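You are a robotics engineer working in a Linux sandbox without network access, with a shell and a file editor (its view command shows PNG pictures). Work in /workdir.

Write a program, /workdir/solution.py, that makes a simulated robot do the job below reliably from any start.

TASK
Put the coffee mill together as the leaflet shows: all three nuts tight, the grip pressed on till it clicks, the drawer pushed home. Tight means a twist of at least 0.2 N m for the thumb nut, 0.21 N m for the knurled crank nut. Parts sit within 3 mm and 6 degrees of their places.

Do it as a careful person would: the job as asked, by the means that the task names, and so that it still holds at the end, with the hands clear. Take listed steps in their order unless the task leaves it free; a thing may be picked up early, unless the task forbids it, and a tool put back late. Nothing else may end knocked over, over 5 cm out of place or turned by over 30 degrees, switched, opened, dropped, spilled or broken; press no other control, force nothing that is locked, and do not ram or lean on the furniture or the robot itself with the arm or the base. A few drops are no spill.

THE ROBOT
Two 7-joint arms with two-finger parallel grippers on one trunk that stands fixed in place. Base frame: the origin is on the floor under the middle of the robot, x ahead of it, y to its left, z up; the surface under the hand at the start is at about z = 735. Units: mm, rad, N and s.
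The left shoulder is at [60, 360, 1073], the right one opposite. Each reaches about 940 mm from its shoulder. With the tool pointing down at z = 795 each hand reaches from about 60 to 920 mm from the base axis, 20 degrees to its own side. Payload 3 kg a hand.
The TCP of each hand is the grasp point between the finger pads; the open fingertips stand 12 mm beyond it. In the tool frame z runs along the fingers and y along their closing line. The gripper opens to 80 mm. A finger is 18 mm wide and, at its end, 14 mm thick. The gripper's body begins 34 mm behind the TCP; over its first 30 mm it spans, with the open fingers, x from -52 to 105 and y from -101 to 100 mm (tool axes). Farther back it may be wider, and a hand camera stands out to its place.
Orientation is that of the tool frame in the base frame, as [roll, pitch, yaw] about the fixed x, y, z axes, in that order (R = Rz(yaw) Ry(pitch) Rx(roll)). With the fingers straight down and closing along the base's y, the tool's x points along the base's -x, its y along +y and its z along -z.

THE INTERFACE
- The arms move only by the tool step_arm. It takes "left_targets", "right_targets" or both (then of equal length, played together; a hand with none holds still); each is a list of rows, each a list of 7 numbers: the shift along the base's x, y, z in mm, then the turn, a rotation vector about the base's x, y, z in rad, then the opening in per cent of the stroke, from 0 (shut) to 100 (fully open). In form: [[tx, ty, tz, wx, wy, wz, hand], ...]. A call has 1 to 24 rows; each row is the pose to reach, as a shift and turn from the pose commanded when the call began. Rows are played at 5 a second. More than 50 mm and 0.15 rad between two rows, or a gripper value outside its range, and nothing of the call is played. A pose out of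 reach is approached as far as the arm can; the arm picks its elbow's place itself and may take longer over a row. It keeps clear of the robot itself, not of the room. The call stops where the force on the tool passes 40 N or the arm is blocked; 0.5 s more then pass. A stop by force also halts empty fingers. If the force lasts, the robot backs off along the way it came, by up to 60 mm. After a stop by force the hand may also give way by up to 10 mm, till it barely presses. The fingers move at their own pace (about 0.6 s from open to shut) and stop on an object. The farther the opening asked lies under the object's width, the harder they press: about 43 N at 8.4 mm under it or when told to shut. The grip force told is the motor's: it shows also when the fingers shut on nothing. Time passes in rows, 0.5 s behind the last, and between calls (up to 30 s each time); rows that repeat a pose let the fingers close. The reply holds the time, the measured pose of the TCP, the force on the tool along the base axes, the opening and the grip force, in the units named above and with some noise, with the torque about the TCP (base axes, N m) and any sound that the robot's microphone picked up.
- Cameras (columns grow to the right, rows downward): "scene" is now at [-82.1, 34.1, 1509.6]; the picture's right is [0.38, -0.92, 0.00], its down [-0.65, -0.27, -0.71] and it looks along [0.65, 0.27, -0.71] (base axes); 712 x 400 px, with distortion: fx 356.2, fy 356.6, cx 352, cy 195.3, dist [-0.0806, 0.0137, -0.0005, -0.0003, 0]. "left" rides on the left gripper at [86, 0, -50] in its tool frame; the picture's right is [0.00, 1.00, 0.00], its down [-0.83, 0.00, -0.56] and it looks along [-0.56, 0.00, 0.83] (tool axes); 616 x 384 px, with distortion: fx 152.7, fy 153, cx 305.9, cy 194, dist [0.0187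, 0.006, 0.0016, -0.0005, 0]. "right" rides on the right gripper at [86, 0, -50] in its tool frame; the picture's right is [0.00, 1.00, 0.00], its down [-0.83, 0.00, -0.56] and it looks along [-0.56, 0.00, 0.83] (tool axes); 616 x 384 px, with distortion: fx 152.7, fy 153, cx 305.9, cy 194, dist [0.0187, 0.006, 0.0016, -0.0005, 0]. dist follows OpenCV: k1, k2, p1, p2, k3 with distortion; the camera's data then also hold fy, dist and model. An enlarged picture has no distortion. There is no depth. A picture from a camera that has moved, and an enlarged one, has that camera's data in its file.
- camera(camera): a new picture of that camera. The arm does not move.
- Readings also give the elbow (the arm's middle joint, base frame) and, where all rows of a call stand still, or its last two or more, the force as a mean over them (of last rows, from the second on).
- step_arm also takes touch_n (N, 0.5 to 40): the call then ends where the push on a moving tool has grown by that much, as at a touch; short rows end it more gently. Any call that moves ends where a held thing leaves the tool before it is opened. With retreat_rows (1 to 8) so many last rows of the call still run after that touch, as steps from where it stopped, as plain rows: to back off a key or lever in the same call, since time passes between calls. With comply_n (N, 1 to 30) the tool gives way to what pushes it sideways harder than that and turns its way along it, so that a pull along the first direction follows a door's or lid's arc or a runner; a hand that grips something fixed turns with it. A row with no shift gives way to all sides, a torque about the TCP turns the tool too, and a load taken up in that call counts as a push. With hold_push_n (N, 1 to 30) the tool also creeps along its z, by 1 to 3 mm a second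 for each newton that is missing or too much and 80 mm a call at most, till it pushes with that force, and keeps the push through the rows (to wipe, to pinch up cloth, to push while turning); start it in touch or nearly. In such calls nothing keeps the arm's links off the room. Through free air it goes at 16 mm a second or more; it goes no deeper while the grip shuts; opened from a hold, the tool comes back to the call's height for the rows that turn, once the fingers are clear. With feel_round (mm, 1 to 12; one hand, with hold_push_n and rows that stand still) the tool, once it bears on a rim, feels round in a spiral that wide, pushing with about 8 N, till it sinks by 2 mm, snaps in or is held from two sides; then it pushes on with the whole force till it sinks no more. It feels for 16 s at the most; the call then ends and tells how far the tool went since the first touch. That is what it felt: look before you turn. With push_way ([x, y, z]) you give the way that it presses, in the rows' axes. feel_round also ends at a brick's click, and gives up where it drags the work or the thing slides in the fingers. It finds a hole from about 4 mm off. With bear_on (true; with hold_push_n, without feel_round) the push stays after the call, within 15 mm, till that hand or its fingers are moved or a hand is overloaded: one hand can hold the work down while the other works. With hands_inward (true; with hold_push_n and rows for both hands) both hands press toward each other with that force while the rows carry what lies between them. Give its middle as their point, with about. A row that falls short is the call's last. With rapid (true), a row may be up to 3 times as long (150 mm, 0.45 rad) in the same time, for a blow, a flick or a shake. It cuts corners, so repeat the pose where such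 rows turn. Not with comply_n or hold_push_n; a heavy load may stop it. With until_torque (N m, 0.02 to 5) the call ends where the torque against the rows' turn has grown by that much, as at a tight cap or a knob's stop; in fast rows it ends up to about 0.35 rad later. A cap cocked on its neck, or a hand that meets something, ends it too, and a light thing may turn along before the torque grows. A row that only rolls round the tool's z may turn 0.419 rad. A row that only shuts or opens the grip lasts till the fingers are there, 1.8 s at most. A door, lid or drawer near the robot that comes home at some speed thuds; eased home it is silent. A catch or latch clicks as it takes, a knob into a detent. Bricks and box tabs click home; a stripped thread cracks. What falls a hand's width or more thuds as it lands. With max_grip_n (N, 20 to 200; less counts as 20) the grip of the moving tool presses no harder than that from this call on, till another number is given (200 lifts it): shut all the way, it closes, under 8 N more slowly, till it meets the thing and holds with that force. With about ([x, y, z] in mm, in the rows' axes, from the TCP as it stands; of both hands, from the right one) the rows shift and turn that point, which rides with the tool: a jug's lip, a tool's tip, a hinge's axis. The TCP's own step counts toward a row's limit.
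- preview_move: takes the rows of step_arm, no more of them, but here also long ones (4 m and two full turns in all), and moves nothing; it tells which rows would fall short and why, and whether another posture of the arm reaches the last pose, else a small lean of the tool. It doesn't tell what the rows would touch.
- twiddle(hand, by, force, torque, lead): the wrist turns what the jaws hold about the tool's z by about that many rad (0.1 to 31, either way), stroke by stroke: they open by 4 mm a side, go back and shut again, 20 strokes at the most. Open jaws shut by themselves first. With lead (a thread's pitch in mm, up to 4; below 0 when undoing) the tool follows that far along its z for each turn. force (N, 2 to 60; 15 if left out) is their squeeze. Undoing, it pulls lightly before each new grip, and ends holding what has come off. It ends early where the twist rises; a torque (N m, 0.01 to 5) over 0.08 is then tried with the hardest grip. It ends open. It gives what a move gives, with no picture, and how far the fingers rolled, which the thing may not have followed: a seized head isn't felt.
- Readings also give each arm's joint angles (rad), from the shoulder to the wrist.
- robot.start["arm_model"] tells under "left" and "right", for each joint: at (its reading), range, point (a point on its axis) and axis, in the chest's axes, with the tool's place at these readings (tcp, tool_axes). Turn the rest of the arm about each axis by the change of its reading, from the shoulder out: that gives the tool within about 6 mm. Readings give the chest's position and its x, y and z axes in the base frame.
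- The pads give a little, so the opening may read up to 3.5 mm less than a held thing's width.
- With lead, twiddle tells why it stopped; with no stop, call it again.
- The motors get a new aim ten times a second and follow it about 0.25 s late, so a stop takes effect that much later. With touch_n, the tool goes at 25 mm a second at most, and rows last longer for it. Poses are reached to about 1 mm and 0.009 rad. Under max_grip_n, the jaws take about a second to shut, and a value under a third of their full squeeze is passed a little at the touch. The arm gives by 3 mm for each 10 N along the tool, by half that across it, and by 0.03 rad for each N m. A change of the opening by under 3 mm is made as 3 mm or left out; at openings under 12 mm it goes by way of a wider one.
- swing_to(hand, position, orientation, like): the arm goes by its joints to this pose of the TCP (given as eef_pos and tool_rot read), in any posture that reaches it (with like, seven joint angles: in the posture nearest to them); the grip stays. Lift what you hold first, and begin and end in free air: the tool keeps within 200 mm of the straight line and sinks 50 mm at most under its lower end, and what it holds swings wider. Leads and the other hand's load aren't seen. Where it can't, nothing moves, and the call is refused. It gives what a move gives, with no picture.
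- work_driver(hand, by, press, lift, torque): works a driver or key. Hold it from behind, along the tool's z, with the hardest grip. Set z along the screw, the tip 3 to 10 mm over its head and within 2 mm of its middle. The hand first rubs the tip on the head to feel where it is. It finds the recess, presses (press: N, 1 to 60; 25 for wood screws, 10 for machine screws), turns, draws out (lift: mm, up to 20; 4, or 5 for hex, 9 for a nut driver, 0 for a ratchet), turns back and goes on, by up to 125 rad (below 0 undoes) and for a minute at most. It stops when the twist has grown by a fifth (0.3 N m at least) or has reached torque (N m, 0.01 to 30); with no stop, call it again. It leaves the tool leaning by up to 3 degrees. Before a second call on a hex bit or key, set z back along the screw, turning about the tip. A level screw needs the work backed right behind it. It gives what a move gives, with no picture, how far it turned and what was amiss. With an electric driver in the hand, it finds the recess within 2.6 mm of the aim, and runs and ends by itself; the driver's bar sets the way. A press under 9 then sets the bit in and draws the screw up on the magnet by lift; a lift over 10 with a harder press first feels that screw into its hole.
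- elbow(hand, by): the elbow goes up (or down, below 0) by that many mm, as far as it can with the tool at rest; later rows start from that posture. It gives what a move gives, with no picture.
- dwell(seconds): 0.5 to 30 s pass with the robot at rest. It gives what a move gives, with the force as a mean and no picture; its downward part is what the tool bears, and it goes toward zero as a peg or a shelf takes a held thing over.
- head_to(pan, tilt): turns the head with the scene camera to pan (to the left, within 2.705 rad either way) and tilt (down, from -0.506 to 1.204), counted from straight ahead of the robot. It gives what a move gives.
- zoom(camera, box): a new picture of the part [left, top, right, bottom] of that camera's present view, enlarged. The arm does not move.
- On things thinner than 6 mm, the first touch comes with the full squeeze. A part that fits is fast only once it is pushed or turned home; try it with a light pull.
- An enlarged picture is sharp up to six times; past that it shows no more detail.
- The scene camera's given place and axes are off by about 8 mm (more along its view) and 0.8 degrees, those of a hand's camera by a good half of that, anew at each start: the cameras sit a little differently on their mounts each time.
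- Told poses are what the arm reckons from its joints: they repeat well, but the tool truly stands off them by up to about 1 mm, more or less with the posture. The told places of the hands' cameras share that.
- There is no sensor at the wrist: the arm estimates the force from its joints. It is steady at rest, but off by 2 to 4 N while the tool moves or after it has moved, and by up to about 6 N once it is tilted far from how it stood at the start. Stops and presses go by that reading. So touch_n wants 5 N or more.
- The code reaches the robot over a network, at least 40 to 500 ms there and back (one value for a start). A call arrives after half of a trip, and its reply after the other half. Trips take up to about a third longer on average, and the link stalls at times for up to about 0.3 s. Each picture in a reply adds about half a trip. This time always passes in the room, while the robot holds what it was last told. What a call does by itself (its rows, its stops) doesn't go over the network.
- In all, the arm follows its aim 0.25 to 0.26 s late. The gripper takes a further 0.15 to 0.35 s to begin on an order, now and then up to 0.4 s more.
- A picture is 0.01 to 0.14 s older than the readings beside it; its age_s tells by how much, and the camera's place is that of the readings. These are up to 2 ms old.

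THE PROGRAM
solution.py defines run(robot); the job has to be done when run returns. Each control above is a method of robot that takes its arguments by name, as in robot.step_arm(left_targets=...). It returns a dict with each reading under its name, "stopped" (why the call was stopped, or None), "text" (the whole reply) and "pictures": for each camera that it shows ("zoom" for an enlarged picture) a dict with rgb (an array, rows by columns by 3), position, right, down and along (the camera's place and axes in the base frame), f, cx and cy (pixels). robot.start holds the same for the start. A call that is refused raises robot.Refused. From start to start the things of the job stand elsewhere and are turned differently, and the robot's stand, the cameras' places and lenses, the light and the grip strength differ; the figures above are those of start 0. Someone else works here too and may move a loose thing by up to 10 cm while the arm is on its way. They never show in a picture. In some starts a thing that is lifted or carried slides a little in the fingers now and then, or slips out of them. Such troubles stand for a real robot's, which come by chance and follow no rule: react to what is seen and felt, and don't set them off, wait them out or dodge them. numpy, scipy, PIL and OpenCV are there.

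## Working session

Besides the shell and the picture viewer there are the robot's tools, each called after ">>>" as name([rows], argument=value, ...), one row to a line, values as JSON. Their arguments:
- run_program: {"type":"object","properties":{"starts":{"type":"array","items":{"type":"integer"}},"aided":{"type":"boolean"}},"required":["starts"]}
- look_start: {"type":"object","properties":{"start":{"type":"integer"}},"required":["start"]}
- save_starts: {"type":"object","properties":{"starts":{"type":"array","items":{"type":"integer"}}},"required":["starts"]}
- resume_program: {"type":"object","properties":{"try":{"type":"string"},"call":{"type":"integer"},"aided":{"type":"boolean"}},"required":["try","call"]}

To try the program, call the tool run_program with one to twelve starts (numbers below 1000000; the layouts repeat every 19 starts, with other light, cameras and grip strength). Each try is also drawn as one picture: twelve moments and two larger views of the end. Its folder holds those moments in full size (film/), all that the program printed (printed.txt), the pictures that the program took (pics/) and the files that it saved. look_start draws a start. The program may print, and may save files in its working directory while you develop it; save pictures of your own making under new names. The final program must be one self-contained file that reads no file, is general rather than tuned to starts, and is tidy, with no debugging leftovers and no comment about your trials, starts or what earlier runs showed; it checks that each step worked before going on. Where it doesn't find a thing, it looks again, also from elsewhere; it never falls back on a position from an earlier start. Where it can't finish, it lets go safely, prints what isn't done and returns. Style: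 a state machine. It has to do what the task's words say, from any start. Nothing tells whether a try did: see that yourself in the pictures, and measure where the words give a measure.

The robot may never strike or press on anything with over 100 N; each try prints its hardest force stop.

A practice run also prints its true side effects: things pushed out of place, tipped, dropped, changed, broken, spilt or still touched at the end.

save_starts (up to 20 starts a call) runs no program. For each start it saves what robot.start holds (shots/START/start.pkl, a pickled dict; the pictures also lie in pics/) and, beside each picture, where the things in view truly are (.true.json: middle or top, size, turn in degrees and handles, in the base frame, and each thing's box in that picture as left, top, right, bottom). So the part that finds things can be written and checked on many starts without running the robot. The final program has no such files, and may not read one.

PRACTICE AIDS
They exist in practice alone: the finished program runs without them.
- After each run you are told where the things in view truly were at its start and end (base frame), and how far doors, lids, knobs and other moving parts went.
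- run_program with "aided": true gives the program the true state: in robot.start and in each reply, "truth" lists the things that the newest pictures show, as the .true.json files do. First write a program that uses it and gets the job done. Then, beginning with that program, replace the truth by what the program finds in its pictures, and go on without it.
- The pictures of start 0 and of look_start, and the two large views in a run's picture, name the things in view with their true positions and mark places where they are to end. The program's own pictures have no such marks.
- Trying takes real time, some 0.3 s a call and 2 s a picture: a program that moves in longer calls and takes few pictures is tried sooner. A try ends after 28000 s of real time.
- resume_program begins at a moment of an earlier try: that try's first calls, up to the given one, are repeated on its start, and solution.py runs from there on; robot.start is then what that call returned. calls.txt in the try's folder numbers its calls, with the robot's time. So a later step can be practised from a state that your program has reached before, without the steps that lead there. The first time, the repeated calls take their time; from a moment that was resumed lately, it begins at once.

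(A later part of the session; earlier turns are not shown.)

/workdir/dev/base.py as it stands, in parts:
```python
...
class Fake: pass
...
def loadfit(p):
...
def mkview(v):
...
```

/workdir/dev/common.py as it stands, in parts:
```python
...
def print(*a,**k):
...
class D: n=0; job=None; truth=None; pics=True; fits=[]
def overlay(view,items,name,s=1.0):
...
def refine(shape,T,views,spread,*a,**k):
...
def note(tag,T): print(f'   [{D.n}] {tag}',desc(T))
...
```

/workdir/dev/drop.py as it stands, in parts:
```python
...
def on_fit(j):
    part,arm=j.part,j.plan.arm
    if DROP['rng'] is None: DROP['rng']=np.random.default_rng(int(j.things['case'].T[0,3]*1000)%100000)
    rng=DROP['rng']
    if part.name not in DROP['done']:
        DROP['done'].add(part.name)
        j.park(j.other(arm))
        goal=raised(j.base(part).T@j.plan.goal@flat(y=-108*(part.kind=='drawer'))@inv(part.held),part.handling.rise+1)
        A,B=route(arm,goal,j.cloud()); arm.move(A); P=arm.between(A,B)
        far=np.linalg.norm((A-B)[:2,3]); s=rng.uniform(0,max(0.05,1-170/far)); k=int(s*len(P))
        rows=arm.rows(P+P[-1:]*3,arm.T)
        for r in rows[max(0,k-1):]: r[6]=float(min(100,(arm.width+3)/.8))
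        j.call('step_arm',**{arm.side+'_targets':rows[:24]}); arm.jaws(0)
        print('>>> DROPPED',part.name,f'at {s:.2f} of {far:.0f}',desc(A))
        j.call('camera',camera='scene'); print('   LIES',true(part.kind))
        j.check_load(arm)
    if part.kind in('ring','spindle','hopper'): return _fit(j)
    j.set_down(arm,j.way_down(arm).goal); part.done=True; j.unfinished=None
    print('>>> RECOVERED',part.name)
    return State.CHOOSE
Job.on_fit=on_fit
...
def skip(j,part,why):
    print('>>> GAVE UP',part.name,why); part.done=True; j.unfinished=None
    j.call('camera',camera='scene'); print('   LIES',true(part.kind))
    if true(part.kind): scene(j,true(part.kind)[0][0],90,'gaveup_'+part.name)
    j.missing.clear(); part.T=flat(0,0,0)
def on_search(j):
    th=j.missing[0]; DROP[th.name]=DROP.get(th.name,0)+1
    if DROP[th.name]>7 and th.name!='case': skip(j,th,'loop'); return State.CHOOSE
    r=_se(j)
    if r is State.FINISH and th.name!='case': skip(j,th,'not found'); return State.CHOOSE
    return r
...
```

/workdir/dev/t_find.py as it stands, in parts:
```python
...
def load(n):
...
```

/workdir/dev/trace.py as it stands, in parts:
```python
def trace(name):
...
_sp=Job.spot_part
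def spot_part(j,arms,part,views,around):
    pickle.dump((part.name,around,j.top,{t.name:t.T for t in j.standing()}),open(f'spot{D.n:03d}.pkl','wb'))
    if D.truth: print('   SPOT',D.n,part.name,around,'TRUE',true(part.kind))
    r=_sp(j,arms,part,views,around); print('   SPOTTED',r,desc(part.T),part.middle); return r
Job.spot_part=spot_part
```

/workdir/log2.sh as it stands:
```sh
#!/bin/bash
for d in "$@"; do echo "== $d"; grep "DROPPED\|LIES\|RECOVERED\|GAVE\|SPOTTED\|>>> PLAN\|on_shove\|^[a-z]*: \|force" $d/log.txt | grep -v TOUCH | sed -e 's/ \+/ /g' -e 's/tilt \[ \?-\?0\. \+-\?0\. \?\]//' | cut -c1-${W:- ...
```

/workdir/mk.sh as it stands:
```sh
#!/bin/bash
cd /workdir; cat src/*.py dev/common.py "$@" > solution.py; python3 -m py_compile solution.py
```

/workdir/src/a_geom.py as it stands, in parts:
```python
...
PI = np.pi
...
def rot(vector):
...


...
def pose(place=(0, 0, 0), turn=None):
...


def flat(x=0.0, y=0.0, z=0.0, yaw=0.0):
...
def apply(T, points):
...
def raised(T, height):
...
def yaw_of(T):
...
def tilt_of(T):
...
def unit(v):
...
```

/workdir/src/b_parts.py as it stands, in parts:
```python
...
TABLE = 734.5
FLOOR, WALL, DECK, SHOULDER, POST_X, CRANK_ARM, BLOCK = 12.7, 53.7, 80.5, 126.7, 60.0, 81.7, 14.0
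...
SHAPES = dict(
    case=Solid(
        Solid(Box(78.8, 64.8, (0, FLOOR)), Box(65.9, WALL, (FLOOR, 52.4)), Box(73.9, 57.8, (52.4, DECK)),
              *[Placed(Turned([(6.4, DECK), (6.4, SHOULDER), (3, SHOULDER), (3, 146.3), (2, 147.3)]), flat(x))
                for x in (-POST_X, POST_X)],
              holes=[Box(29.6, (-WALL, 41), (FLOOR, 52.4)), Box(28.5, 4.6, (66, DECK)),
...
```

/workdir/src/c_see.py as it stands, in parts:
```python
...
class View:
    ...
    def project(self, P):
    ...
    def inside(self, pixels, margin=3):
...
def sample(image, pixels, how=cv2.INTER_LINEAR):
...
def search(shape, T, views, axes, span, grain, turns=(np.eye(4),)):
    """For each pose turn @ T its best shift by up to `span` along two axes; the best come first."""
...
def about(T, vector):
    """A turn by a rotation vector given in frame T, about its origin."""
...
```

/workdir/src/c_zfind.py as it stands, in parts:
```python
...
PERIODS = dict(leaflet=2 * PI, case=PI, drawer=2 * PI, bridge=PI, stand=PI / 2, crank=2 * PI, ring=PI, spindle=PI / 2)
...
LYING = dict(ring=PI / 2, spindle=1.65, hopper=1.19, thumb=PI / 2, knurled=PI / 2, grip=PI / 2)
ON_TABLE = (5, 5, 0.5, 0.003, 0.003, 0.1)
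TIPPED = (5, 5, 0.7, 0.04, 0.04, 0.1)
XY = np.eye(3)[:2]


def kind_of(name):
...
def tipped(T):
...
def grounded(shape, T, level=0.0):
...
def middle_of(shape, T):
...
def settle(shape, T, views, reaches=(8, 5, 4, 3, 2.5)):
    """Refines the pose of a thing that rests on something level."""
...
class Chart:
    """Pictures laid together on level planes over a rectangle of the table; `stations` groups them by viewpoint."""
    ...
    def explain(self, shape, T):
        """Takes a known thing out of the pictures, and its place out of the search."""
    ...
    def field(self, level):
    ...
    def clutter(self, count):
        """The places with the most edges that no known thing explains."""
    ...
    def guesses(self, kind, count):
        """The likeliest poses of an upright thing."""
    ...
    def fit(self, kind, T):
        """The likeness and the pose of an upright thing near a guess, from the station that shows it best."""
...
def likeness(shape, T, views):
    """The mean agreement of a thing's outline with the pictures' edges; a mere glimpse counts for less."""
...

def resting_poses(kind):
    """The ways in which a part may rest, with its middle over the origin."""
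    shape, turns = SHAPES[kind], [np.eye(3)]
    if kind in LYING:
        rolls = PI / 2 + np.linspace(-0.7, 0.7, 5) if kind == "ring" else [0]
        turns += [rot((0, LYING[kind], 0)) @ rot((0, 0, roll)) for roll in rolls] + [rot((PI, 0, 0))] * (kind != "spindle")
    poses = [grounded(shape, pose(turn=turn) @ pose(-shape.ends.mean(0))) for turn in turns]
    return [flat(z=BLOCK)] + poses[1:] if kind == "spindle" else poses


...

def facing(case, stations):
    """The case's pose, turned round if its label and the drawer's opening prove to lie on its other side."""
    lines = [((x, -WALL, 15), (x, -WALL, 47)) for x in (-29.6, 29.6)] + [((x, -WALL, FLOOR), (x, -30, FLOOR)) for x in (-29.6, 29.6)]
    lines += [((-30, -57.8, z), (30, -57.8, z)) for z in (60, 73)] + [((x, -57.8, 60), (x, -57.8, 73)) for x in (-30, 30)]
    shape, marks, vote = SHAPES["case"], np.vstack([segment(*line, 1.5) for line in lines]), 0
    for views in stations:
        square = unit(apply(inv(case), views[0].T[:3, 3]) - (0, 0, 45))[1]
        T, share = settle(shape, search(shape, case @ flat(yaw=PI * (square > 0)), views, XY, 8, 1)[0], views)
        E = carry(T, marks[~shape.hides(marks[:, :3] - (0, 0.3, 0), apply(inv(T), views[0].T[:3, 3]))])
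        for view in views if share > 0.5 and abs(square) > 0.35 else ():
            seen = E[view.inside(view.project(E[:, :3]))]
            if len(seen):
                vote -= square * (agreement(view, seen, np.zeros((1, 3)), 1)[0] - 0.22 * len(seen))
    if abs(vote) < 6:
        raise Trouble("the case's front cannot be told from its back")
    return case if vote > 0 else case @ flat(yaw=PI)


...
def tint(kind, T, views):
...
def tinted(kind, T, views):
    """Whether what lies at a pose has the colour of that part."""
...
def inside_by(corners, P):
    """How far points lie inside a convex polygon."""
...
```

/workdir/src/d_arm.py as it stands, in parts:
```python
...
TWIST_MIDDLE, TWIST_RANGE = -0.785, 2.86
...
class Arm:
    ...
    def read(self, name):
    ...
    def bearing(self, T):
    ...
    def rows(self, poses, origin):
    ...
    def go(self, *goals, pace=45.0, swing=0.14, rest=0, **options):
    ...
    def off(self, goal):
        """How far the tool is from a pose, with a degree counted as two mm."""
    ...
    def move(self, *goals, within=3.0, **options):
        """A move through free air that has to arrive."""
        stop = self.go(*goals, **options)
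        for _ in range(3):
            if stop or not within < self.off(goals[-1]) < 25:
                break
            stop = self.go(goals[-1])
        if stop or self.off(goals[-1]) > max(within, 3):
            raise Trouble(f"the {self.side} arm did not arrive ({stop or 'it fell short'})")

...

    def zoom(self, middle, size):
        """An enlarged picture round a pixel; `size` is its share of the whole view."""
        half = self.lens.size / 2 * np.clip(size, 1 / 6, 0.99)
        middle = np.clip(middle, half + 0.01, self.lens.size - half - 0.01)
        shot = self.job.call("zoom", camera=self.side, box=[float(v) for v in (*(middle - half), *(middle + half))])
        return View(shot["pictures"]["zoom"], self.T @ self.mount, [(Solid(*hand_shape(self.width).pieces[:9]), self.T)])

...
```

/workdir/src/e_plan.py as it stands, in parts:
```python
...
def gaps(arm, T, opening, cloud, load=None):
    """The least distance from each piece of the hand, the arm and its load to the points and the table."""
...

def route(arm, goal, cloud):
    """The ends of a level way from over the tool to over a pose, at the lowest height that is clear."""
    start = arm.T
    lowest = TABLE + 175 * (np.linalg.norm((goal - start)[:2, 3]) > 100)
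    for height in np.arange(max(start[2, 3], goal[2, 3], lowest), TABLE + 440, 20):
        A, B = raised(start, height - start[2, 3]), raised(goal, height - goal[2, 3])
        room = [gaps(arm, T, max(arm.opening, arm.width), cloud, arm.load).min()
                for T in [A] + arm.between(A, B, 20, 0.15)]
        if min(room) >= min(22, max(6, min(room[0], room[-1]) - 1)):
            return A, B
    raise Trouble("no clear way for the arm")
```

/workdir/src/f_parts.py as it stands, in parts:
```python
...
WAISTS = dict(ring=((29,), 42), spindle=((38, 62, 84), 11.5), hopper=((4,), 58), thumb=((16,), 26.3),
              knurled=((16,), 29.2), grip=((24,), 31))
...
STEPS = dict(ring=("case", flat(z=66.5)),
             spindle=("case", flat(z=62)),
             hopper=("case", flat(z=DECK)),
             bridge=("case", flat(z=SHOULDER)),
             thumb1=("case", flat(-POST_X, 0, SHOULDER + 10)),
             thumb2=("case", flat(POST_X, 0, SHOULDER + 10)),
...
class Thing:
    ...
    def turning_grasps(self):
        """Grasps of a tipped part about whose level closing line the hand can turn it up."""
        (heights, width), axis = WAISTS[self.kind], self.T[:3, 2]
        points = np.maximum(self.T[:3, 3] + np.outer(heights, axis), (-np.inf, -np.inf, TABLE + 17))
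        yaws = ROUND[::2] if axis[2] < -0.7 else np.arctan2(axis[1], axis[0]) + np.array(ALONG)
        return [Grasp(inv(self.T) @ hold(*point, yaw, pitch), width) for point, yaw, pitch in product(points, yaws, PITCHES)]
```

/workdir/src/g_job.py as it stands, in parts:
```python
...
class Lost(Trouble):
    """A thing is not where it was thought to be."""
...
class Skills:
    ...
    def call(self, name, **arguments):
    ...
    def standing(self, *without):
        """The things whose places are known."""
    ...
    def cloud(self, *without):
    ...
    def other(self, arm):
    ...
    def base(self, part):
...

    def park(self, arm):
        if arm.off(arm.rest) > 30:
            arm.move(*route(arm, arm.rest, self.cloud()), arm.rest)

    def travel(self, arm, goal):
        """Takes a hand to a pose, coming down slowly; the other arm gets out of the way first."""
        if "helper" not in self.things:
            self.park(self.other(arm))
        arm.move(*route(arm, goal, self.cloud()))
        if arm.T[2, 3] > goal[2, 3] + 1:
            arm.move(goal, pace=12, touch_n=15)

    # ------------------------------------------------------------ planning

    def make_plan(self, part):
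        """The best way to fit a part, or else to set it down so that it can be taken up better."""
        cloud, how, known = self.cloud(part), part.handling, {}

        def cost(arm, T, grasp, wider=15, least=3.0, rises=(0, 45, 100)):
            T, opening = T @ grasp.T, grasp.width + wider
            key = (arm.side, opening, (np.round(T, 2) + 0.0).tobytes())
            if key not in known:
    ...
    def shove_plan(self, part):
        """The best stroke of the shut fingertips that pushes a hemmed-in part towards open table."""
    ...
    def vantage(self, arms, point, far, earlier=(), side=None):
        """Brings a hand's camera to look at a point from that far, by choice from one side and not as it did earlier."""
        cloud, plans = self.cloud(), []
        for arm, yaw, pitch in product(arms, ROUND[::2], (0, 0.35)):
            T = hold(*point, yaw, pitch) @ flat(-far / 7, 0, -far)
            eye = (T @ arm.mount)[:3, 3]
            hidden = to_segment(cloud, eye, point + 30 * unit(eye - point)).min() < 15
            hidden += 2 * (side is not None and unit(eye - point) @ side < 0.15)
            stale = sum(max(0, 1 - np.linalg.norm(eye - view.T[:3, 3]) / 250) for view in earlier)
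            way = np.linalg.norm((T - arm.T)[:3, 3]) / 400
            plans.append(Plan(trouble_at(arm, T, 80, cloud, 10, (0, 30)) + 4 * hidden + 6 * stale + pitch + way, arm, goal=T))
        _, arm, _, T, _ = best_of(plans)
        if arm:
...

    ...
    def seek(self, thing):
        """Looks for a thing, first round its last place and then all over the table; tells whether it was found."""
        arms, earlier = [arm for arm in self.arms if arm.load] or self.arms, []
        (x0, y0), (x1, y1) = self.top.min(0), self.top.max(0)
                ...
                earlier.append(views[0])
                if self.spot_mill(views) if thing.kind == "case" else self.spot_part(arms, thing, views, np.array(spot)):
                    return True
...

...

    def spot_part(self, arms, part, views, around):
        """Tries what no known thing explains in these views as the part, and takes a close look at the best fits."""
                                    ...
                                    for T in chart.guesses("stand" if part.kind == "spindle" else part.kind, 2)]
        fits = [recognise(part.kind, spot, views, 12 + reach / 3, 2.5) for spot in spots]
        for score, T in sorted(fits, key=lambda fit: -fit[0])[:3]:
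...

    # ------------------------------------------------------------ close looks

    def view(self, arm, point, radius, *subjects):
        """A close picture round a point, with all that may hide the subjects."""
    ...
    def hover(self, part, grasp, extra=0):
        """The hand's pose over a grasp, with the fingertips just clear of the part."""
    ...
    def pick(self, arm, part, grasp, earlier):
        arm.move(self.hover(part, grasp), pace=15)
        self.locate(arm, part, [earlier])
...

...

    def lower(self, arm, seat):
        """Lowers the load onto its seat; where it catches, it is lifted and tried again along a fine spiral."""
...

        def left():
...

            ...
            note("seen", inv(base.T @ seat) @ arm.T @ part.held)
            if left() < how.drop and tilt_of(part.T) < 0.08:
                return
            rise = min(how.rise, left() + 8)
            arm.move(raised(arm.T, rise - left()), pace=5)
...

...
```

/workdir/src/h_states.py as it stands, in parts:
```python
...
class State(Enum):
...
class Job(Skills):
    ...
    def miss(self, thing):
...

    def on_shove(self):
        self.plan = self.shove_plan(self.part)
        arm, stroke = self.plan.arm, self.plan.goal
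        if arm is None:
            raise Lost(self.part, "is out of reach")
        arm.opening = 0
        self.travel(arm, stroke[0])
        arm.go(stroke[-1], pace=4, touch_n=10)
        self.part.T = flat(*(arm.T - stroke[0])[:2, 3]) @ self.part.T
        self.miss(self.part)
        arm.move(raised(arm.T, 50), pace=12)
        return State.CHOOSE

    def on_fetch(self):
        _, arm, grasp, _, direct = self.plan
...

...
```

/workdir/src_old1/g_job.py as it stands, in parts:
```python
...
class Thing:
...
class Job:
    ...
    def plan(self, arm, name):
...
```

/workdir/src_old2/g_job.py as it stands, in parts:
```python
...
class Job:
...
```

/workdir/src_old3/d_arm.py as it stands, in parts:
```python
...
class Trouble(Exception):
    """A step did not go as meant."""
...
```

View /tmp/m.png

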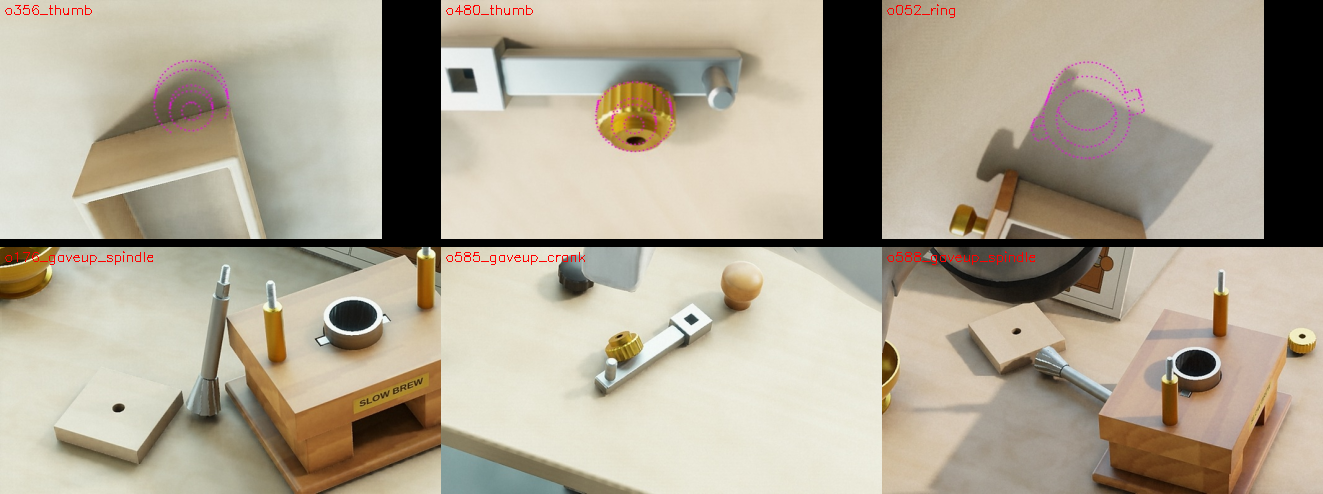

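```bash
cd /workdir && grep -n "fell short" -B4 runs/039_start7/log.txt | grep -v "recognise\|\] fit" | head -8 | cut -c1-420;  grep -n "fell short" -B5 runs/039_start12/log.txt | head -8 | cut -c1-420; python3 - <<'EOF'
import pickle,glob
for f in sorted(glob.glob('/workdir/runs/039_start7/f3[0-9][0-9]_*.pkl'))[-8:-5]+sorted(glob.glob('/workdir/runs/039_start12/f1[6-9][0-9]_*.pkl'))[-6:]:
    r=pickle.load(open(f,'rb'))[-1]; print(f[-28:],r['left_eef_pos'],r['left_tool_rot'],r['left_joint angles'])
st=pickle.load(open('/workdir/shots/0/start.pkl','rb')); print(st['arm_model']['left']['range'],st['arm_model']['right']['range'])
EOF
```

```text
4880-   SPOTTED False [624.77 368.49 861.25] yaw 4.61 tilt [-0.35 -0.05] [624.7  368.82 916.34]
4881-   ! 356 step_arm ['left hand out of reach, approached as far as the arm can: row 2 (row 2: joint 1 at its end (1 is at the shoulder); short by 15.0 mm and 0.07 rad)']
4882:search: the left arm did not arrive (it fell short)
--
5198-   SPOTTED False [624.77 368.49 861.25] yaw 4.61 tilt [-0.35 -0.05] [624.7  368.82 916.34]
5199-   ! 394 step_arm ['left hand out of reach, approached as far as the arm can: row 9 (row 9: joint 1 at its end (1 is at the shoulder); short by 6.0 mm and 0.017 rad)']
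5200:search: the left arm did not arrive (it fell short)
--
1371-   LIES [([611.0, 470.0, 796.0], -104.0, 19)]
1372->>> PLAN hopper 1.7 left True [-36.89  21.3   44.5 ] yaw 54.83 tilt [-20.88  27.43]
1373-   goal [ 0.   0.  80.5] yaw -45.00 tilt [0. 0.] from [682.37 698.67 734.6 ] yaw -0.00 tilt [-0.   -0.03]
1374->>> on_fetch hopper t 523.4 w 79.8 call 176
1375-   ! 177 step_arm ['left hand out of reach, approached as far as the arm can: row 16 (row 16: the arm is stretched; short by 2.0 mm and 0.052 rad)']
1376:fetch: the left arm did not arrive (it fell short)
--
4257->>> on_fetch drawer t 2022.5 w 80.1 call 716
/039_start7/f363_spindle.pkl [624.9, 321.8, 1054.6] [-3.142, -0.003, 1.567] [1.897, -0.991, -1.44, 1.946, -0.99, 1.473, -0.864]
/039_start7/f369_spindle.pkl [625.3, 218.4, 1019.0] [-3.141, -0.349, 1.569] [2.33, -0.817, -1.672, 1.843, -1.066, 1.587, -0.653]
/039_start7/f374_spindle.pkl [700.9, 501.4, 1019.4] [3.135, -0.349, -2.095] [2.126, -0.841, -2.059, 1.388, -0.429, 1.51, 1.084]
039_start12/f160_spindle.pkl [270.4, 649.9, 1149.7] [3.138, -0.002, 3.135] [-0.262, -0.761, -0.527, 2.454, -0.365, 1.386, -0.599]
039_start12/f168_spindle.pkl [624.8, 749.0, 1018.5] [-3.139, -0.354, -1.567] [-0.372, 0.679, -0.459, 1.253, 0.534, 1.539, 0.707]
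039_start12/f174_spindle.pkl [624.3, 797.0, 1054.7] [3.138, -0.002, 1.567] [-0.586, 0.548, -0.099, 1.335, 0.056, 1.258, -2.262]
/039_start12/f183_hopper.pkl [646.1, 719.6, 858.1] [-2.749, -0.464, -2.277] [-0.785, 0.929, 0.164, 1.211, 0.349, 1.389, 0.164]
/039_start12/f185_hopper.pkl [646.1, 719.0, 797.9] [-2.749, -0.464, -2.288] [-0.773, 1.037, 0.157, 1.175, 0.346, 1.328, 0.129]
/039_start12/f189_hopper.pkl [645.4, 718.9, 810.3] [-2.744, -0.468, -2.273] [-0.78, 1.005, 0.157, 1.201, 0.36, 1.33, 0.14]
[[-2.86234, 2.86234], [-1.72788, 1.72788], [-2.86234, 2.86234], [0.10472, 3.03687], [-2.86234, 2.86234], [-0.57596, 3.12414], [-3.64774, 2.07694]] [[-2.86234, 2.86234], [-1.72788, 1.72788], [-2.86234, 2.86234], [0.10472, 3.03687], [-2.86234, 2.86234], [-0.57596, 3.12414], [-3.64774, 2.07694]]
```

```bash
cd /workdir && python3 - <<'EOF'
import pickle,glob,numpy as np
np.set_printoptions(precision=2,suppress=True,linewidth=200)
for d in sorted(glob.glob('/workdir/runs/03[459]_start*')):
    fs=sorted(glob.glob(d+'/f[0-9]*_*.pkl'),key=lambda f:int(f.split('/f')[-1].split('_')[0]))
    if not fs: continue
    R=[(int(f.split('/f')[-1].split('_')[0]),pickle.load(open(f,'rb'))[-1]) for f in fs]
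    s=d[-11:]
    for side in('left','right'):
        q=np.array([r[side+'_joint angles'] for _,r in R]); bad=[n for (n,_),v in zip(R,q) if abs(v[2])>1.2]
        s+=f' {side} q3 {q[:,2].min():.2f} {q[:,2].max():.2f} q1 {q[:,0].min():.2f} {q[:,0].max():.2f} bad {len(bad)} {bad[:1]}{bad[-1:]}'
    print(s)
    if d.endswith('039_start7'):
        for n,r in R:
            if 150<n<345 and n%3==0: print('   ',n,np.array(r['left_eef_pos']).round(),np.array(r['left_joint angles']),np.array(r['left_elbow']).round())
EOF
```

```text
034_start19 left q3 -0.41 0.50 q1 -0.70 0.10 bad 0 [][] right q3 -0.82 -0.58 q1 0.13 1.61 bad 0 [][]
034_start22 left q3 0.04 0.58 q1 -0.86 0.40 bad 0 [][] right q3 -0.75 0.01 q1 0.06 0.80 bad 0 [][]
035_start19 left q3 -0.45 2.47 q1 -2.86 0.55 bad 59 [397][712] right q3 -0.76 -0.13 q1 0.08 0.94 bad 0 [][]
035_start20 left q3 -0.17 0.90 q1 -0.79 0.46 bad 0 [][] right q3 -0.76 -0.01 q1 0.09 0.77 bad 0 [][]
035_start21 left q3 -0.47 2.53 q1 -1.80 0.58 bad 4 [284][291] right q3 -0.75 -0.03 q1 0.01 0.90 bad 0 [][]
035_start23 left q3 -0.10 0.61 q1 -0.73 0.35 bad 0 [][] right q3 -0.77 0.00 q1 0.12 0.89 bad 0 [][]
035_start24 left q3 -0.53 1.01 q1 -0.99 0.59 bad 0 [][] right q3 -0.81 -0.01 q1 0.12 0.91 bad 0 [][]
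035_start25 left q3 -0.29 0.58 q1 -0.74 0.32 bad 0 [][] right q3 -0.78 0.01 q1 0.12 0.95 bad 0 [][]
039_start12 left q3 -0.53 2.52 q1 -2.63 0.35 bad 51 [420][649] right q3 -0.99 -0.16 q1 0.11 1.52 bad 0 [][]
/039_start7 left q3 -2.20 0.11 q1 -0.56 2.78 bad 109 [224][769] right q3 -0.77 0.53 q1 -0.33 0.86 bad 0 [][]
    159 [744. 188. 863.] [ 0.58  0.77 -0.41  1.54  0.36  0.91 -1.53] [ 308.  238. 1247.]
    165 [ 714.  231. 1019.] [ 0.69  0.64 -0.79  1.47  0.75  1.46  0.83] [ 278.  255. 1292.]
    171 [772. 208. 863.] [ 0.51  0.84 -0.4   1.41  0.36  0.97 -1.54] [ 326.  248. 1226.]
    183 [ 649.  328. 1054.] [ 0.83  0.2  -0.82  1.93  0.18  1.08 -1.11] [ 185.  314. 1371.]
    186 [731. 180. 863.] [ 0.67  0.76 -0.49  1.59  0.43  0.9  -1.55] [ 297.  223. 1251.]
    192 [ 702.  500. 1020.] [ 0.37  0.77 -0.97  1.36  0.78  1.65  0.42] [ 321.  332. 1267.]
    210 [ 270.  650. 1149.] [ 0.3  -1.12 -0.82  2.4  -0.73  1.66 -0.22] [-171.  494. 1261.]
    216 [ 270.  650. 1149.] [ 0.29 -1.12 -0.82  2.4  -0.73  1.66 -0.22] [-171.  493. 1261.]
    231 [597. 722. 839.] [ 1.67 -1.01 -2.09  1.75 -1.02  1.03  0.26] [ 159.  641. 1206.]
    285 [627. 368. 827.] [ 2.02 -0.98 -1.99  2.06 -1.16  0.98  0.24] [ 251.  580. 1221.]
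    288 [627. 368. 835.] [ 2.02 -0.97 -1.97  2.06 -1.15  0.99  0.24] [ 249.  579. 1225.]
    291 [626. 370. 828.] [ 1.94 -0.98 -1.99  2.15 -1.27  0.8   0.28] [ 232.  596. 1220.]
    294 [626. 369. 920.] [ 1.8  -0.89 -1.77  2.17 -1.09  0.91  0.2 ] [ 198.  589. 1260.]
    297 [676. 584. 944.] [ 1.84 -0.93 -1.92  1.71 -0.93  1.21  0.13] [ 207.  599. 1241.]
    315 [ 664.  346. 1054.] [ 1.98 -0.78 -1.65  1.82 -0.8   1.34  0.01] [ 225.  535. 1294.]
    321 [ 701.  237. 1019.] [ 2.63 -0.91 -1.93  1.38 -0.97  1.75 -0.36] [ 330.  423. 1245.]
    324 [778. 141. 879.] [ 2.78 -1.27 -1.95  1.2  -1.14  1.35 -0.84] [ 378.  398. 1138.]
    336 [645. 451. 879.] [ 1.92 -0.88 -1.96  1.99 -1.    1.02  0.47] [ 222.  582. 1250.]
    342 [ 493.  292. 1020.] [ 1.54 -1.06 -1.16  2.57 -1.33  1.35 -1.53] [ 127.  623. 1255.]
```

```bash
cd /workdir && python3 - <<'EOF'
def sub(f,a,b,n=1):
    s=open(f).read(); assert s.count(a)==n,(f,a,s.count(a)); open(f,'w').write(s.replace(a,b))
def between(f,a,b,new):
    s=open(f).read(); i=s.index(a); j=s.index(b,i); open(f,'w').write(s[:i]+new+s[j:])
g='src/g_job.py'; h='src/h_states.py'; f='src/f_parts.py'; z='src/c_zfind.py'; d='src/d_arm.py'; e='src/e_plan.py'
between(z,'def resting_poses','def facing','''def resting_poses(kind, leaning=False):
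    """The ways in which a part may rest by itself, or lean on something, with its middle over the origin."""
    shape = SHAPES[kind]
    if leaning and kind in LYING:
        tilts = (0.25, 0.45, 0.7, 1.0, 1.3, 1.5, 1.8) if kind == "spindle" else (0.4, 0.8, 1.2, 1.9, 2.3, 2.7)
        turns = [rot((0, tilt, 0)) for tilt in tilts]
    elif leaning:
        turns = [rot(side * axis) for side in (-1, 1) for axis in np.diag((0.4, 0.22, 0))[:2]]
    elif kind in LYING:
        rolls = PI / 2 + np.linspace(-0.7, 0.7, 5) if kind == "ring" else [0]
        turns = [rot((0, LYING[kind], 0)) @ rot((0, 0, roll)) for roll in rolls] + [np.eye(3), rot((PI, 0, 0))] * (kind != "spindle")
    else:
        turns = [np.eye(3)]
    poses = [grounded(shape, pose(turn=turn) @ pose(-shape.ends.mean(0))) for turn in turns]
    return poses + [flat(z=BLOCK)] * (kind == "spindle" and not leaning)


def recognise(kind, spot, views, span, grain, leaning=False):
    """The likeness and the pose of a part near a spot, for each way it may rest or lean there; the best come first."""
    shape, fits = SHAPES[kind], []
    views = [view for view in views if view.inside(view.project(spot), -20)]
    for rest in resting_poses(kind, leaning) if views else ():
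        period = 2 * PI if abs(rest[2, 2]) < 0.999 else PERIODS.get(kind, 1e-3)
        step = min(1.5 * grain / abs(apply(rest, shape.skin)[:, :2]).max(), 0.25)
        turns = [about(flat(*spot), (0, 0, yaw)) for yaw in np.arange(0, period, step)]
        for start in search(shape, flat(*spot) @ rest, views, XY, span, grain, turns)[:2]:
            T = refine(shape, start, views, LEANING, pose(middle_of(shape, start)))[0] if leaning else settle(shape, start, views)[0]
            fits.append((likeness(shape, T, views) * tinted(kind, T, views), T))
            note(f"recognise {kind} {fits[-1][0]:.2f} {likeness(shape, T, views):.2f} {tint(kind, T, views)} lean {np.degrees(tilt_of(T)):.0f}", T)
    return sorted(fits, key=lambda fit: -fit[0])


def confirm(kind, guesses, first, second):
    """The likeness and the pose of the guess from one view that a view from another side bears out best."""
    shape, views, fits = SHAPES[kind], [first, second], []
    for T in guesses:
        ray = unit(first.T[:3, 3] - middle_of(shape, T))
        start = search(shape, pose(7 * ray) @ T, [second], (ray, 0 * ray), 12, 1)[0]
        free = refine(shape, start, views, (3, 3, 3, 0.15, 0.15, 0.15), pose(middle_of(shape, start)))[0]
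        upright = flat(*T[:2, 3], TABLE + BLOCK * (kind == "spindle"), yaw_of(T))
        for found, doubt in [(free, 0.05)] + [(settle(shape, upright, views)[0], 0)] * (not tipped(T)):
            fits.append((min(likeness(shape, found, [view]) for view in views) - doubt, found))
            note(f"confirm {kind} {fits[-1][0]:.2f} {doubt} lean {np.degrees(tilt_of(found)):.0f}", found)
    return max(fits, key=lambda fit: fit[0])


''')
sub(z,'''TIPPED = (5, 5, 0.7, 0.04, 0.04, 0.1)
''','''TIPPED = (5, 5, 0.7, 0.04, 0.04, 0.1)
LEANING = (5, 5, 1.5, 0.15, 0.15, 0.15)
''')
between(g,'        fits = [recognise(part.kind, spot, views','    # ------------------------------------------------------------ close looks','''        rated = [(score - np.linalg.norm((T[:2, 3] - around)) / 1500, middle_of(part.shape, T)) for spot in spots
                 for score, T in recognise(part.kind, spot, views, 12 + reach / 3, 2.5)[:1]]
        tried = []
        for score, point in sorted(rated, key=lambda pair: -pair[0]):
            if score > 0.15 and len(tried) < 3 and all(np.linalg.norm(point - other) > 20 for other in tried):
                tried.append(point)
                if self.identify(arms, part, point, reach):
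                    return True
        return False

    def identify(self, arms, part, point, reach):
        """Looks closely at a point from two sides; tells whether the part is there, and takes its pose."""
        arm = self.vantage(arms, point, 70 + reach)
        if arm is None:
            return False
        first, spot = self.view(arm, point, reach + 22, part), np.r_[point[:2], TABLE]
        fits = recognise(part.kind, spot, [first], 14, 1)[:3]
        if fits[0][0] < 0.65:
            fits += recognise(part.kind, spot, [first], 8 + reach / 2, 2, leaning=True)[:3]
        score, T = max(fits, key=lambda fit: fit[0])
        point = middle_of(part.shape, T)
        arm = score > 0.4 and self.vantage(arms, point, 70 + reach, [first])
        if not arm:
            return False
        score, T = confirm(part.kind, [T for score, T in fits if score > 0.3], first, self.view(arm, point, reach + 22, part))
        if score > 0.4:
            part.T, part.sighted = T, True
            if part.kind == "spindle" and tilt_of(T) < 0.05:
                self.things["block"].T = raised(T, -BLOCK)
        return score > 0.4

''')
sub(f,'''        (heights, width), axis = WAISTS[self.kind], self.T[:3, 2]
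''','''        (heights, width), axis = WAISTS.get(self.kind, ((), 0)), self.T[:3, 2]
''')
# route: slope down to the lowest clear height
between(e,'def route','    raise Trouble("no clear','''def route(arm, goal, cloud):
    """The ends of a straight way from over the tool to over a pose, at the lowest height that is clear."""
    start = arm.T
    lowest = TABLE + 175 if np.linalg.norm((goal - start)[:2, 3]) > 100 else start[2, 3]
    for height in np.arange(max(goal[2, 3], lowest), TABLE + 440, 20):
        A, B = raised(start, max(0, height - start[2, 3])), raised(goal, height - goal[2, 3])
        room = [gaps(arm, T, max(arm.opening, arm.width), cloud, arm.load).min()
                for T in [A] + arm.between(A, B, 20, 0.15)]
        if min(room) >= min(22, max(6, min(room[0], room[-1]) - 1)):
            return A, B
''')
between(g,'    def park(self, arm):','    # ------------------------------------------------------------ planning\n','''    def park(self, arm):
        if arm.off(arm.rest) > 30:
            arm.move(*route(arm, arm.rest, self.cloud()), arm.rest, within=15)
        if arm.wound():
            arm.unfold()

    def travel(self, arm, goal):
        """Takes a hand to a pose, coming down slowly; the other arm gets out of the way first."""
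        if "helper" not in self.things:
            self.park(self.other(arm))
            if arm.wound():
                self.park(arm)
        arm.move(*route(arm, goal, self.cloud()), within=20)
        if arm.off(goal) > 1.5:
            arm.move(goal, pace=12, touch_n=15)

''')
sub(d,'''            stop = self.go(goals[-1])
''','''            stop = self.go(goals[-1], **options)
''')
sub(d,'self.off(goals[-1]) > max(within, 3):','self.off(goals[-1]) > within:')
sub(d,'''    def zoom(self, middle, size):''','''    def wound(self):
        """Whether the empty arm's shoulder has wound up towards the ends of its joints."""
        return abs(self.read("joint angles")[2]) > 1.2 and not self.load

    def unfold(self):
        """Swings the arm, in free air, into its usual posture for the present pose."""
        angles = self.read("joint angles")
        like = [-self.sign * float(self.bearing(self.T)), -0.6, 0.0, angles[3], 0.0, angles[5], TWIST_MIDDLE]
        with suppress(Trouble):
            self.job.call("swing_to", hand=self.side, position=self.read("eef_pos"), orientation=self.read("tool_rot"), like=like)
        note(f"unfolded {angles} {self.read('joint angles')}", self.T)

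    def zoom(self, middle, size):''')
sub(g,'arm.move(self.hover(part, grasp), pace=15)','arm.move(self.hover(part, grasp), pace=12, touch_n=12)')
sub(g,'''            if left() < how.drop and tilt_of(part.T) < 0.08:
                return
''','''            if left() < how.drop and tilt_of(part.T) < 0.08:
                return
''')
between(h,'    def on_shove','    def on_fetch','''    def on_shove(self):
        tree = cKDTree(self.part.cloud)
        loose = [thing for thing in self.standing() if thing.handling and not thing.on_mill and (thing.kind != "spindle" or tipped(thing.T))]
        gaps_to = sorted(((tree.query(thing.cloud)[0].min(), thing) for thing in loose), key=lambda pair: pair[0])
        for thing in [thing for gap, thing in gaps_to if gap < 45]:
            self.plan = self.shove_plan(thing)
            if self.plan.arm:
                self.miss(thing)
                self.shove(self.plan.arm, thing, *self.plan.goal)
                return State.CHOOSE
        raise Lost(self.part, "is out of reach")

''')
sub(g,'''    def lower(self, arm, seat):''','''    def shove(self, arm, thing, start, end):
        arm.opening = 0
        self.travel(arm, start)
        arm.go(end, pace=4, touch_n=10)
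        thing.T = flat(*(arm.T - start)[:2, 3]) @ thing.T
        arm.move(raised(arm.T, 50), pace=12)

    def lower(self, arm, seat):''')
sub(h,'''                self.miss(thing)
                self.shove(self.plan.arm, thing, *self.plan.goal)
''','''                self.shove(self.plan.arm, thing, *self.plan.goal)
                self.miss(thing)
''')
EOF
grep -n "within" src/*.py | grep -v '"""' | cut -c1-140; grep -n "SPOT " runs/039_start7/log.txt | head -3;  ls runs/039_start12/spot* runs/039_start12/v*.pkl | head -30 | tr '\n' ' '
```

```text
src/d_arm.py:103:    def move(self, *goals, within=3.0, **options):
src/d_arm.py:107:            if stop or not within < self.off(goals[-1]) < 25:
src/d_arm.py:110:        if stop or self.off(goals[-1]) > within:
src/g_job.py:69:            arm.move(*route(arm, arm.rest, self.cloud()), arm.rest, within=15)
src/g_job.py:79:        arm.move(*route(arm, goal, self.cloud()), within=20)
42:   SPOT 49 ring [625.9  367.97] TRUE [([597.0, 721.0, 748.0], -135.0, 0)]
270:   SPOT 62 ring [637.46  99.26] TRUE [([597.0, 721.0, 748.0], -135.0, 0)]
496:   SPOT 71 ring [637.46  99.26] TRUE [([597.0, 721.0, 748.0], -135.0, 0)]
runs/039_start12/spot049.pkl runs/039_start12/spot057.pkl runs/039_start12/spot065.pkl runs/039_start12/spot109.pkl runs/039_start12/spot115.pkl runs/039_start12/spot125.pkl runs/039_start12/spot131.pkl runs/039_start12/spot137.pkl runs/039_start12/spot144.pkl runs/039_start12/spot154.pkl runs/039_start12/spot160.pkl runs/039_start12/spot168.pkl runs/039_start12/spot174.pkl runs/039_start12/spot200.pkl runs/039_start12/spot246.pkl runs/039_start12/spot252.pkl runs/039_start12/spot257.pkl runs/039_start12/spot299.pkl runs/039_start12/spot313.pkl runs/039_start12/spot323.pkl runs/039_start12/spot338.pkl runs/039_start12/spot348.pkl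 runs/039_start12/spot361.pkl runs/039_start12/spot393.pkl runs/039_start12/spot417.pkl runs/039_start12/spot427.pkl runs/039_start12/spot438.pkl runs/039_start12/spot444.pkl runs/039_start12/spot456.pkl runs/039_start12/spot463.pkl 
```

```bash
cd /workdir && python3 - <<'EOF'
def sub(f,a,b,n=1):
    s=open(f).read(); assert s.count(a)==n,(f,a,s.count(a)); open(f,'w').write(s.replace(a,b))
g='src/g_job.py'
sub(g,'''        if fits[0][0] < 0.65:
            fits += recognise(part.kind, spot, [first], 8 + reach / 2, 2, leaning=True)[:3]
        score, T = max(fits, key=lambda fit: fit[0])
''','''        if all(score < 0.65 for score, _ in fits):
            fits += recognise(part.kind, spot, [first], 8 + reach / 2, 2, leaning=True)[:3]
        score, T = max(fits, key=lambda fit: fit[0], default=(0, part.T))
''')
EOF
cat > dev/t_spot.py <<'EOF'
exec(open('/workdir/dev/base.py').read())
import glob
note=lambda *a:None
for p in sys.argv[1:]:
    d=os.path.dirname(p); n=int(os.path.basename(p)[4:-4]); name,around,top,Ts=pickle.load(open(p,'rb'))
    r=Fake(); r.start=pickle.load(open('/workdir/shots/0/start.pkl','rb')); j=Job(r); j.top=top
    j.things={k:Thing(k,T) for k,T in Ts.items()}; part=Thing(name,np.eye(4))
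    views=[mkview(pickle.load(open(f'{d}/v{k:03d}.pkl','rb'))) for k in range(n-3,n+1)]
    out=[]; j.identify=lambda arms,part,point,reach: out.append((point-(0,0,TABLE)).round()) or False
    t0=time.time(); j.spot_part(None,part,views,around); print(p[-24:],name,around.round(),out,f'{time.time()-t0:.0f}s',flush=True)
EOF
python3 dev/t_spot.py runs/039_start12/spot{109,115,125,131}.pkl $(ls runs/039_start7/spot3[0-9][0-9].pkl | head -4) runs/039_start12/spot{299,313,323}.pkl
cat > dev/t_lean.py <<'EOF'
exec(open('/workdir/dev/base.py').read())
note=lambda *a:None
for p,spot in (('runs/039_start12/f480_thumb.pkl',(495,136)),('runs/039_start12/f356_thumb.pkl',(666,138)),('runs/039_start7/f052_ring.pkl',(729,190))):
    kind,v,T=loadfit(p); reach=np.linalg.norm(np.ptp(SHAPES[kind].ends,axis=0))/2
    for lean in (False,True):
        t0=time.time(); fits=recognise(kind,np.r_[spot,TABLE],[v],8+reach/2 if lean else 14,2 if lean else 1,lean)
        print(kind,lean,[(round(float(s),2),round(np.degrees(tilt_of(T))),middle_of(SHAPES[kind],T).round()) for s,T in fits[:3]],f'{time.time()-t0:.0f}s')
EOF
python3 dev/t_lean.py
```

```text
/039_start12/spot109.pkl spindle [643. 371.] [array([689., 161.,   9.])] 16s
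/039_start12/spot115.pkl spindle [643. 371.] [array([702., 153.,   9.])] 15s
/039_start12/spot125.pkl spindle [643. 371.] [array([520., 523.,   9.])] 17s
/039_start12/spot131.pkl spindle [642. 372.] [] 12s
s/039_start7/spot315.pkl spindle [625. 369.] [array([621., 449.,  69.])] 10s
s/039_start7/spot321.pkl spindle [625. 369.] [array([778., 161.,   9.])] 15s
s/039_start7/spot331.pkl spindle [625. 369.] [array([626., 450.,   9.]), array([637., 486.,   9.])] 14s
s/039_start7/spot342.pkl spindle [625. 369.] [array([639., 487.,   9.]), array([645., 515.,   9.])] 12s
/039_start12/spot299.pkl thumb1 [597. 410.] [array([606., 452.,  13.]), array([496., 134.,   8.]), array([558., 218.,   7.])] 3s
/039_start12/spot313.pkl thumb1 [597. 410.] [array([497., 138.,   7.]), array([648., 137.,  13.]), array([739., 167.,   8.])] 3s
/039_start12/spot323.pkl thumb1 [597. 410.] [array([569., 489.,  13.]), array([552., 394.,  13.]), array([628., 465.,  13.])] 5s
thumb False [(0.44, 0, array([495., 134., 742.])), (0.31, 179, array([496., 136., 742.])), (0.27, 90, array([494., 132., 748.]))] 1s
thumb True [(0.55, 147, array([496., 135., 748.])), (0.53, 147, array([496., 135., 748.])), (0.4, 17, array([494., 133., 744.]))] 1s
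thumb False [(0.13, 179, array([665., 132., 742.])), (0.09, 0, array([652., 128., 742.])), (0.0, 90, array([681., 142., 748.]))] 1s
thumb True [(0.21, 108, array([650., 123., 749.])), (0.21, 107, array([652., 119., 749.])), (0.12, 62, array([652., 120., 747.]))] 1s
ring False [(0.58, 83, array([729., 191., 755.])), (0.58, 83, array([729., 191., 755.])), (0.56, 83, array([730., 191., 756.]))] 7s
ring True [(0.32, 108, array([743., 211., 760.])), (0.24, 72, array([743., 214., 765.])), (0.24, 72, array([744., 214., 765.]))] 2s
```

```bash
cd /workdir && cat > dev/t_spot2.py <<'EOF'
exec(open('/workdir/dev/base.py').read())
note=lambda *a:None
ims=[]
for p in sys.argv[1:]:
    d=os.path.dirname(p); n=int(os.path.basename(p)[4:-4]); name,around,top,Ts=pickle.load(open(p,'rb'))
    views=[mkview(pickle.load(open(f'{d}/v{k:03d}.pkl','rb'))) for k in range(n-3,n+1)]
    chart=Chart([views],around-260,around+260); chart.allowed=inside_by(top,chart.cells)>12
    for k,T in Ts.items():
        if k!='block' or name!='spindle': chart.explain(SHAPES[kind_of(k)],T)
    dens=cv2.GaussianBlur(np.linalg.norm(chart.field(8),axis=2)*chart.allowed,(0,0),5)
    print([(s[:2].round(),round(float(dens.flat[np.linalg.norm(chart.cells-s,axis=2).argmin()]),2),round(float(max([f[0] for f in recognise(kind_of(name),s,views,30,2.5)],default=0)),2)) for s in chart.clutter(6)])
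    im=np.max([sample(v.image,v.project(chart.cells+(0,0,8))) for v in views],0)[...,::-1]
    ims.append(np.vstack([im.transpose(1,0,2)[::-1,::-1],np.dstack([dens*600]*3).transpose(1,0,2)[::-1,::-1]]))
cv2.imwrite('/tmp/m.png',np.hstack([i[:520,:260] for i in ims]).clip(0,255).astype(np.uint8))
EOF
python3 dev/t_spot2.py runs/039_start12/spot{109,115,125,131,137}.pkl
```

```text
[(array([641., 137.]), 0.33, 0.15), (array([547., 227.]), 0.27, 0.07), (array([725., 187.]), 0.23, 0.23), (array([587., 111.]), 0.2, 0.15), (array([635., 173.]), 0.19, 0.14), (array([691., 177.]), 0.18, 0.31)]
[(array([639., 143.]), 0.29, 0.12), (array([727., 183.]), 0.24, 0.39), (array([551., 229.]), 0.21, 0.13), (array([693., 173.]), 0.21, 0.4), (array([589., 111.]), 0.18, 0.11), (array([649., 177.]), 0.16, 0.1)]
[(array([521., 513.]), 0.46, 0.24), (array([523., 549.]), 0.41, 0.26), (array([567., 491.]), 0.39, 0.16), (array([601., 501.]), 0.35, 0.16), (array([553., 571.]), 0.34, 0.15), (array([603., 537.]), 0.31, 0.21)]
[(array([524., 506.]), 0.56, 0.24), (array([522., 542.]), 0.53, 0.24), (array([558., 492.]), 0.5, 0.17), (array([606., 496.]), 0.42, 0.16), (array([640., 134.]), 0.35, 0.24), (array([584., 468.]), 0.34, 0.22)]
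[(array([520., 514.]), 0.51, 0.17), (array([520., 550.]), 0.45, 0.18), (array([568., 488.]), 0.43, 0.13), (array([564., 572.]), 0.36, 0.15), (array([602., 498.]), 0.32, 0.17), (array([602., 534.]), 0.27, 0.17)]
```

View /tmp/m.png

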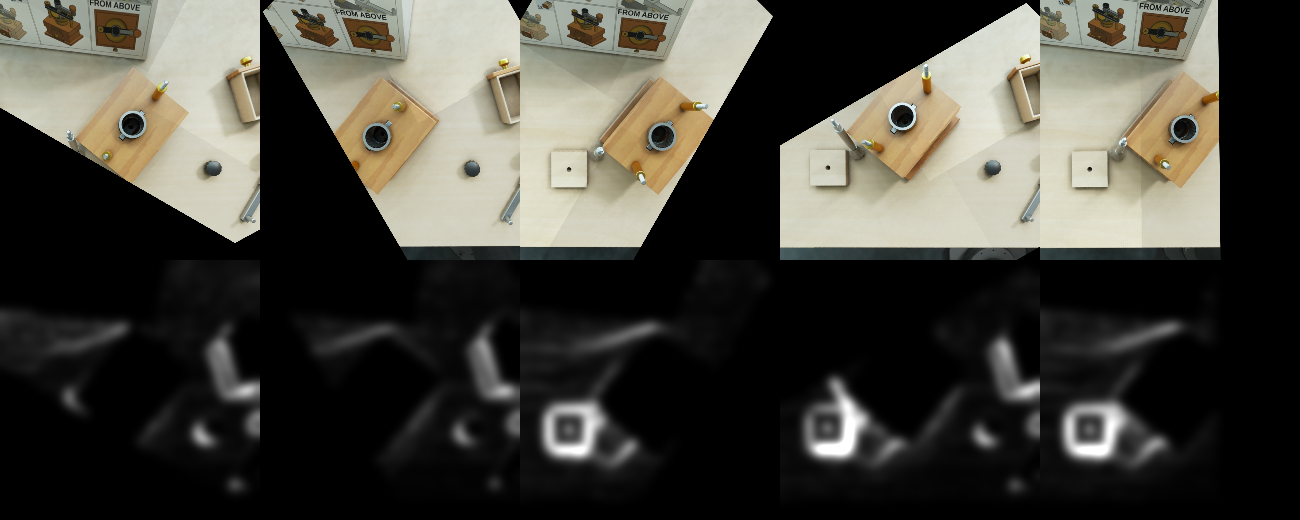

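```bash
cd /workdir && python3 - <<'EOF'
def sub(f,a,b,n=1):
    s=open(f).read(); assert s.count(a)==n,(f,a,s.count(a)); open(f,'w').write(s.replace(a,b))
def between(f,a,b,new):
    s=open(f).read(); i=s.index(a); j=s.index(b,i); open(f,'w').write(s[:i]+new+s[j:])
g='src/g_job.py'
sub(g,'flat(-far / 7, 0, -far)','flat(far / 6 - 28, 0, -far)')
sub(g,'arms, earlier = [arm for arm in self.arms if arm.load] or self.arms, []','arms, earlier, tried = [arm for arm in self.arms if arm.load] or self.arms, [], []')
sub(g,'self.spot_part(arms, thing, views, np.array(spot))','self.spot_part(arms, thing, views, np.array(spot), tried)')
between(g,'    def spot_part','    def identify','''    def spot_part(self, arms, part, views, around, tried):
        """Tries what no known thing explains in these views as the part, and looks closely at the likeliest places."""
        chart = Chart([views], around - 260, around + 260)
        chart.allowed = inside_by(self.top, chart.cells) > 12
        in_block = part.kind == "spindle" and part.width is None
        for thing in self.standing(*[self.things["block"]] * in_block):
            chart.explain(thing.shape, thing.T)
        reach = np.linalg.norm(np.ptp(part.shape.ends, axis=0)) / 2
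        spots = chart.clutter(6) + [middle_of(part.shape, T) * (1, 1, 0) + (0, 0, TABLE)
                                    for T in chart.guesses("stand" if part.kind == "spindle" else part.kind, 2)]
        rated = [(score - np.linalg.norm(spot[:2] - around) / 1200, middle_of(part.shape, T) if score > 0.3 else spot)
                 for spot in spots for score, T in recognise(part.kind, spot, views, 12 + reach / 3, 2.5)[:1]]
        before = len(tried)
        for _, point in sorted(rated, key=lambda pair: -pair[0]):
            near = [np.linalg.norm(point - other) < 12 + reach / 2 for other in tried]
            if len(tried) < before + 3 and sum(near) < 2 and not any(near[before:]):
                tried.append(point)
                if self.identify(arms, part, point, reach):
                    return True
        return False

''')
sub('dev/trace.py','def spot_part(j,arms,part,views,around):','def spot_part(j,arms,part,views,around,tried):')
sub('dev/trace.py','_sp(j,arms,part,views,around)','_sp(j,arms,part,views,around,tried)')
open('dev/trace.py','a').write('''
_cf=confirm
def confirm(kind,guesses,first,second):
    s,T=_cf(kind,guesses,first,second); print(f'   CONFIRM [{D.n}] {kind} {s:.2f} lean {np.degrees(tilt_of(T)):.0f}',middle_of(SHAPES[kind],T).round())
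    overlay(second,[(SHAPES[kind],T)],'confirm_'+kind); return s,T
''')
sub('dev/t_spot.py','views,around); print','views,around,[]); print')
sub('dev/t_spot.py','part=Thing(name,np.eye(4))','part=Thing(name,np.eye(4)); part.width=1')
sub('dev/drop.py','''        rows=arm.rows(P+P[-1:]*3,arm.T)
        for r in rows[max(0,k-1):]: r[6]=float(min(100,(arm.width+3)/.8))
''','''        rows=arm.rows(P[:k+2],arm.T)
        for r in rows[max(0,k-1):]: r[6]=float(min(100,(arm.width+3)/.8))
''')
sub('dev/drop.py','j.missing.clear(); part.T=flat(0,0,0)','j.missing.clear(); part.T=j.base(part).T@STEPS[part.name][1]')
sub('dev/drop.py','DROP[th.name]>7','DROP[th.name]>5')
sub('dev/drop.py',"    print('>>> RECOVERED',part.name)\n","    print('>>> RECOVERED',part.name)\n")
open('dev/drop.py','a').write('''
_base=Job.base
def base(j,part):
    b=_base(j,part)
    if b.name=='crank' and not b.on_mill: b=Thing('crank',j.things['spindle'].T@STEPS['crank'][1])
    return b
Job.base=base
''')
EOF
sed -i 's/SPOTTED\\|/CONFIRM\\|unfolded\\|SPOTTED F\\|/' log2.sh; python3 dev/t_spot.py runs/039_start12/spot{125,131}.pkl; ./mk.sh dev/trace.py dev/drop.py
```

```text
/039_start12/spot125.pkl spindle [643. 371.] [array([793., 385.,   9.]), array([515., 547.,   0.]), array([613., 483.,   0.])] 18s
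/039_start12/spot131.pkl spindle [642. 372.] [array([634., 504.,   9.]), array([640., 134.,   0.]), array([720., 182.,   0.])] 14s
```

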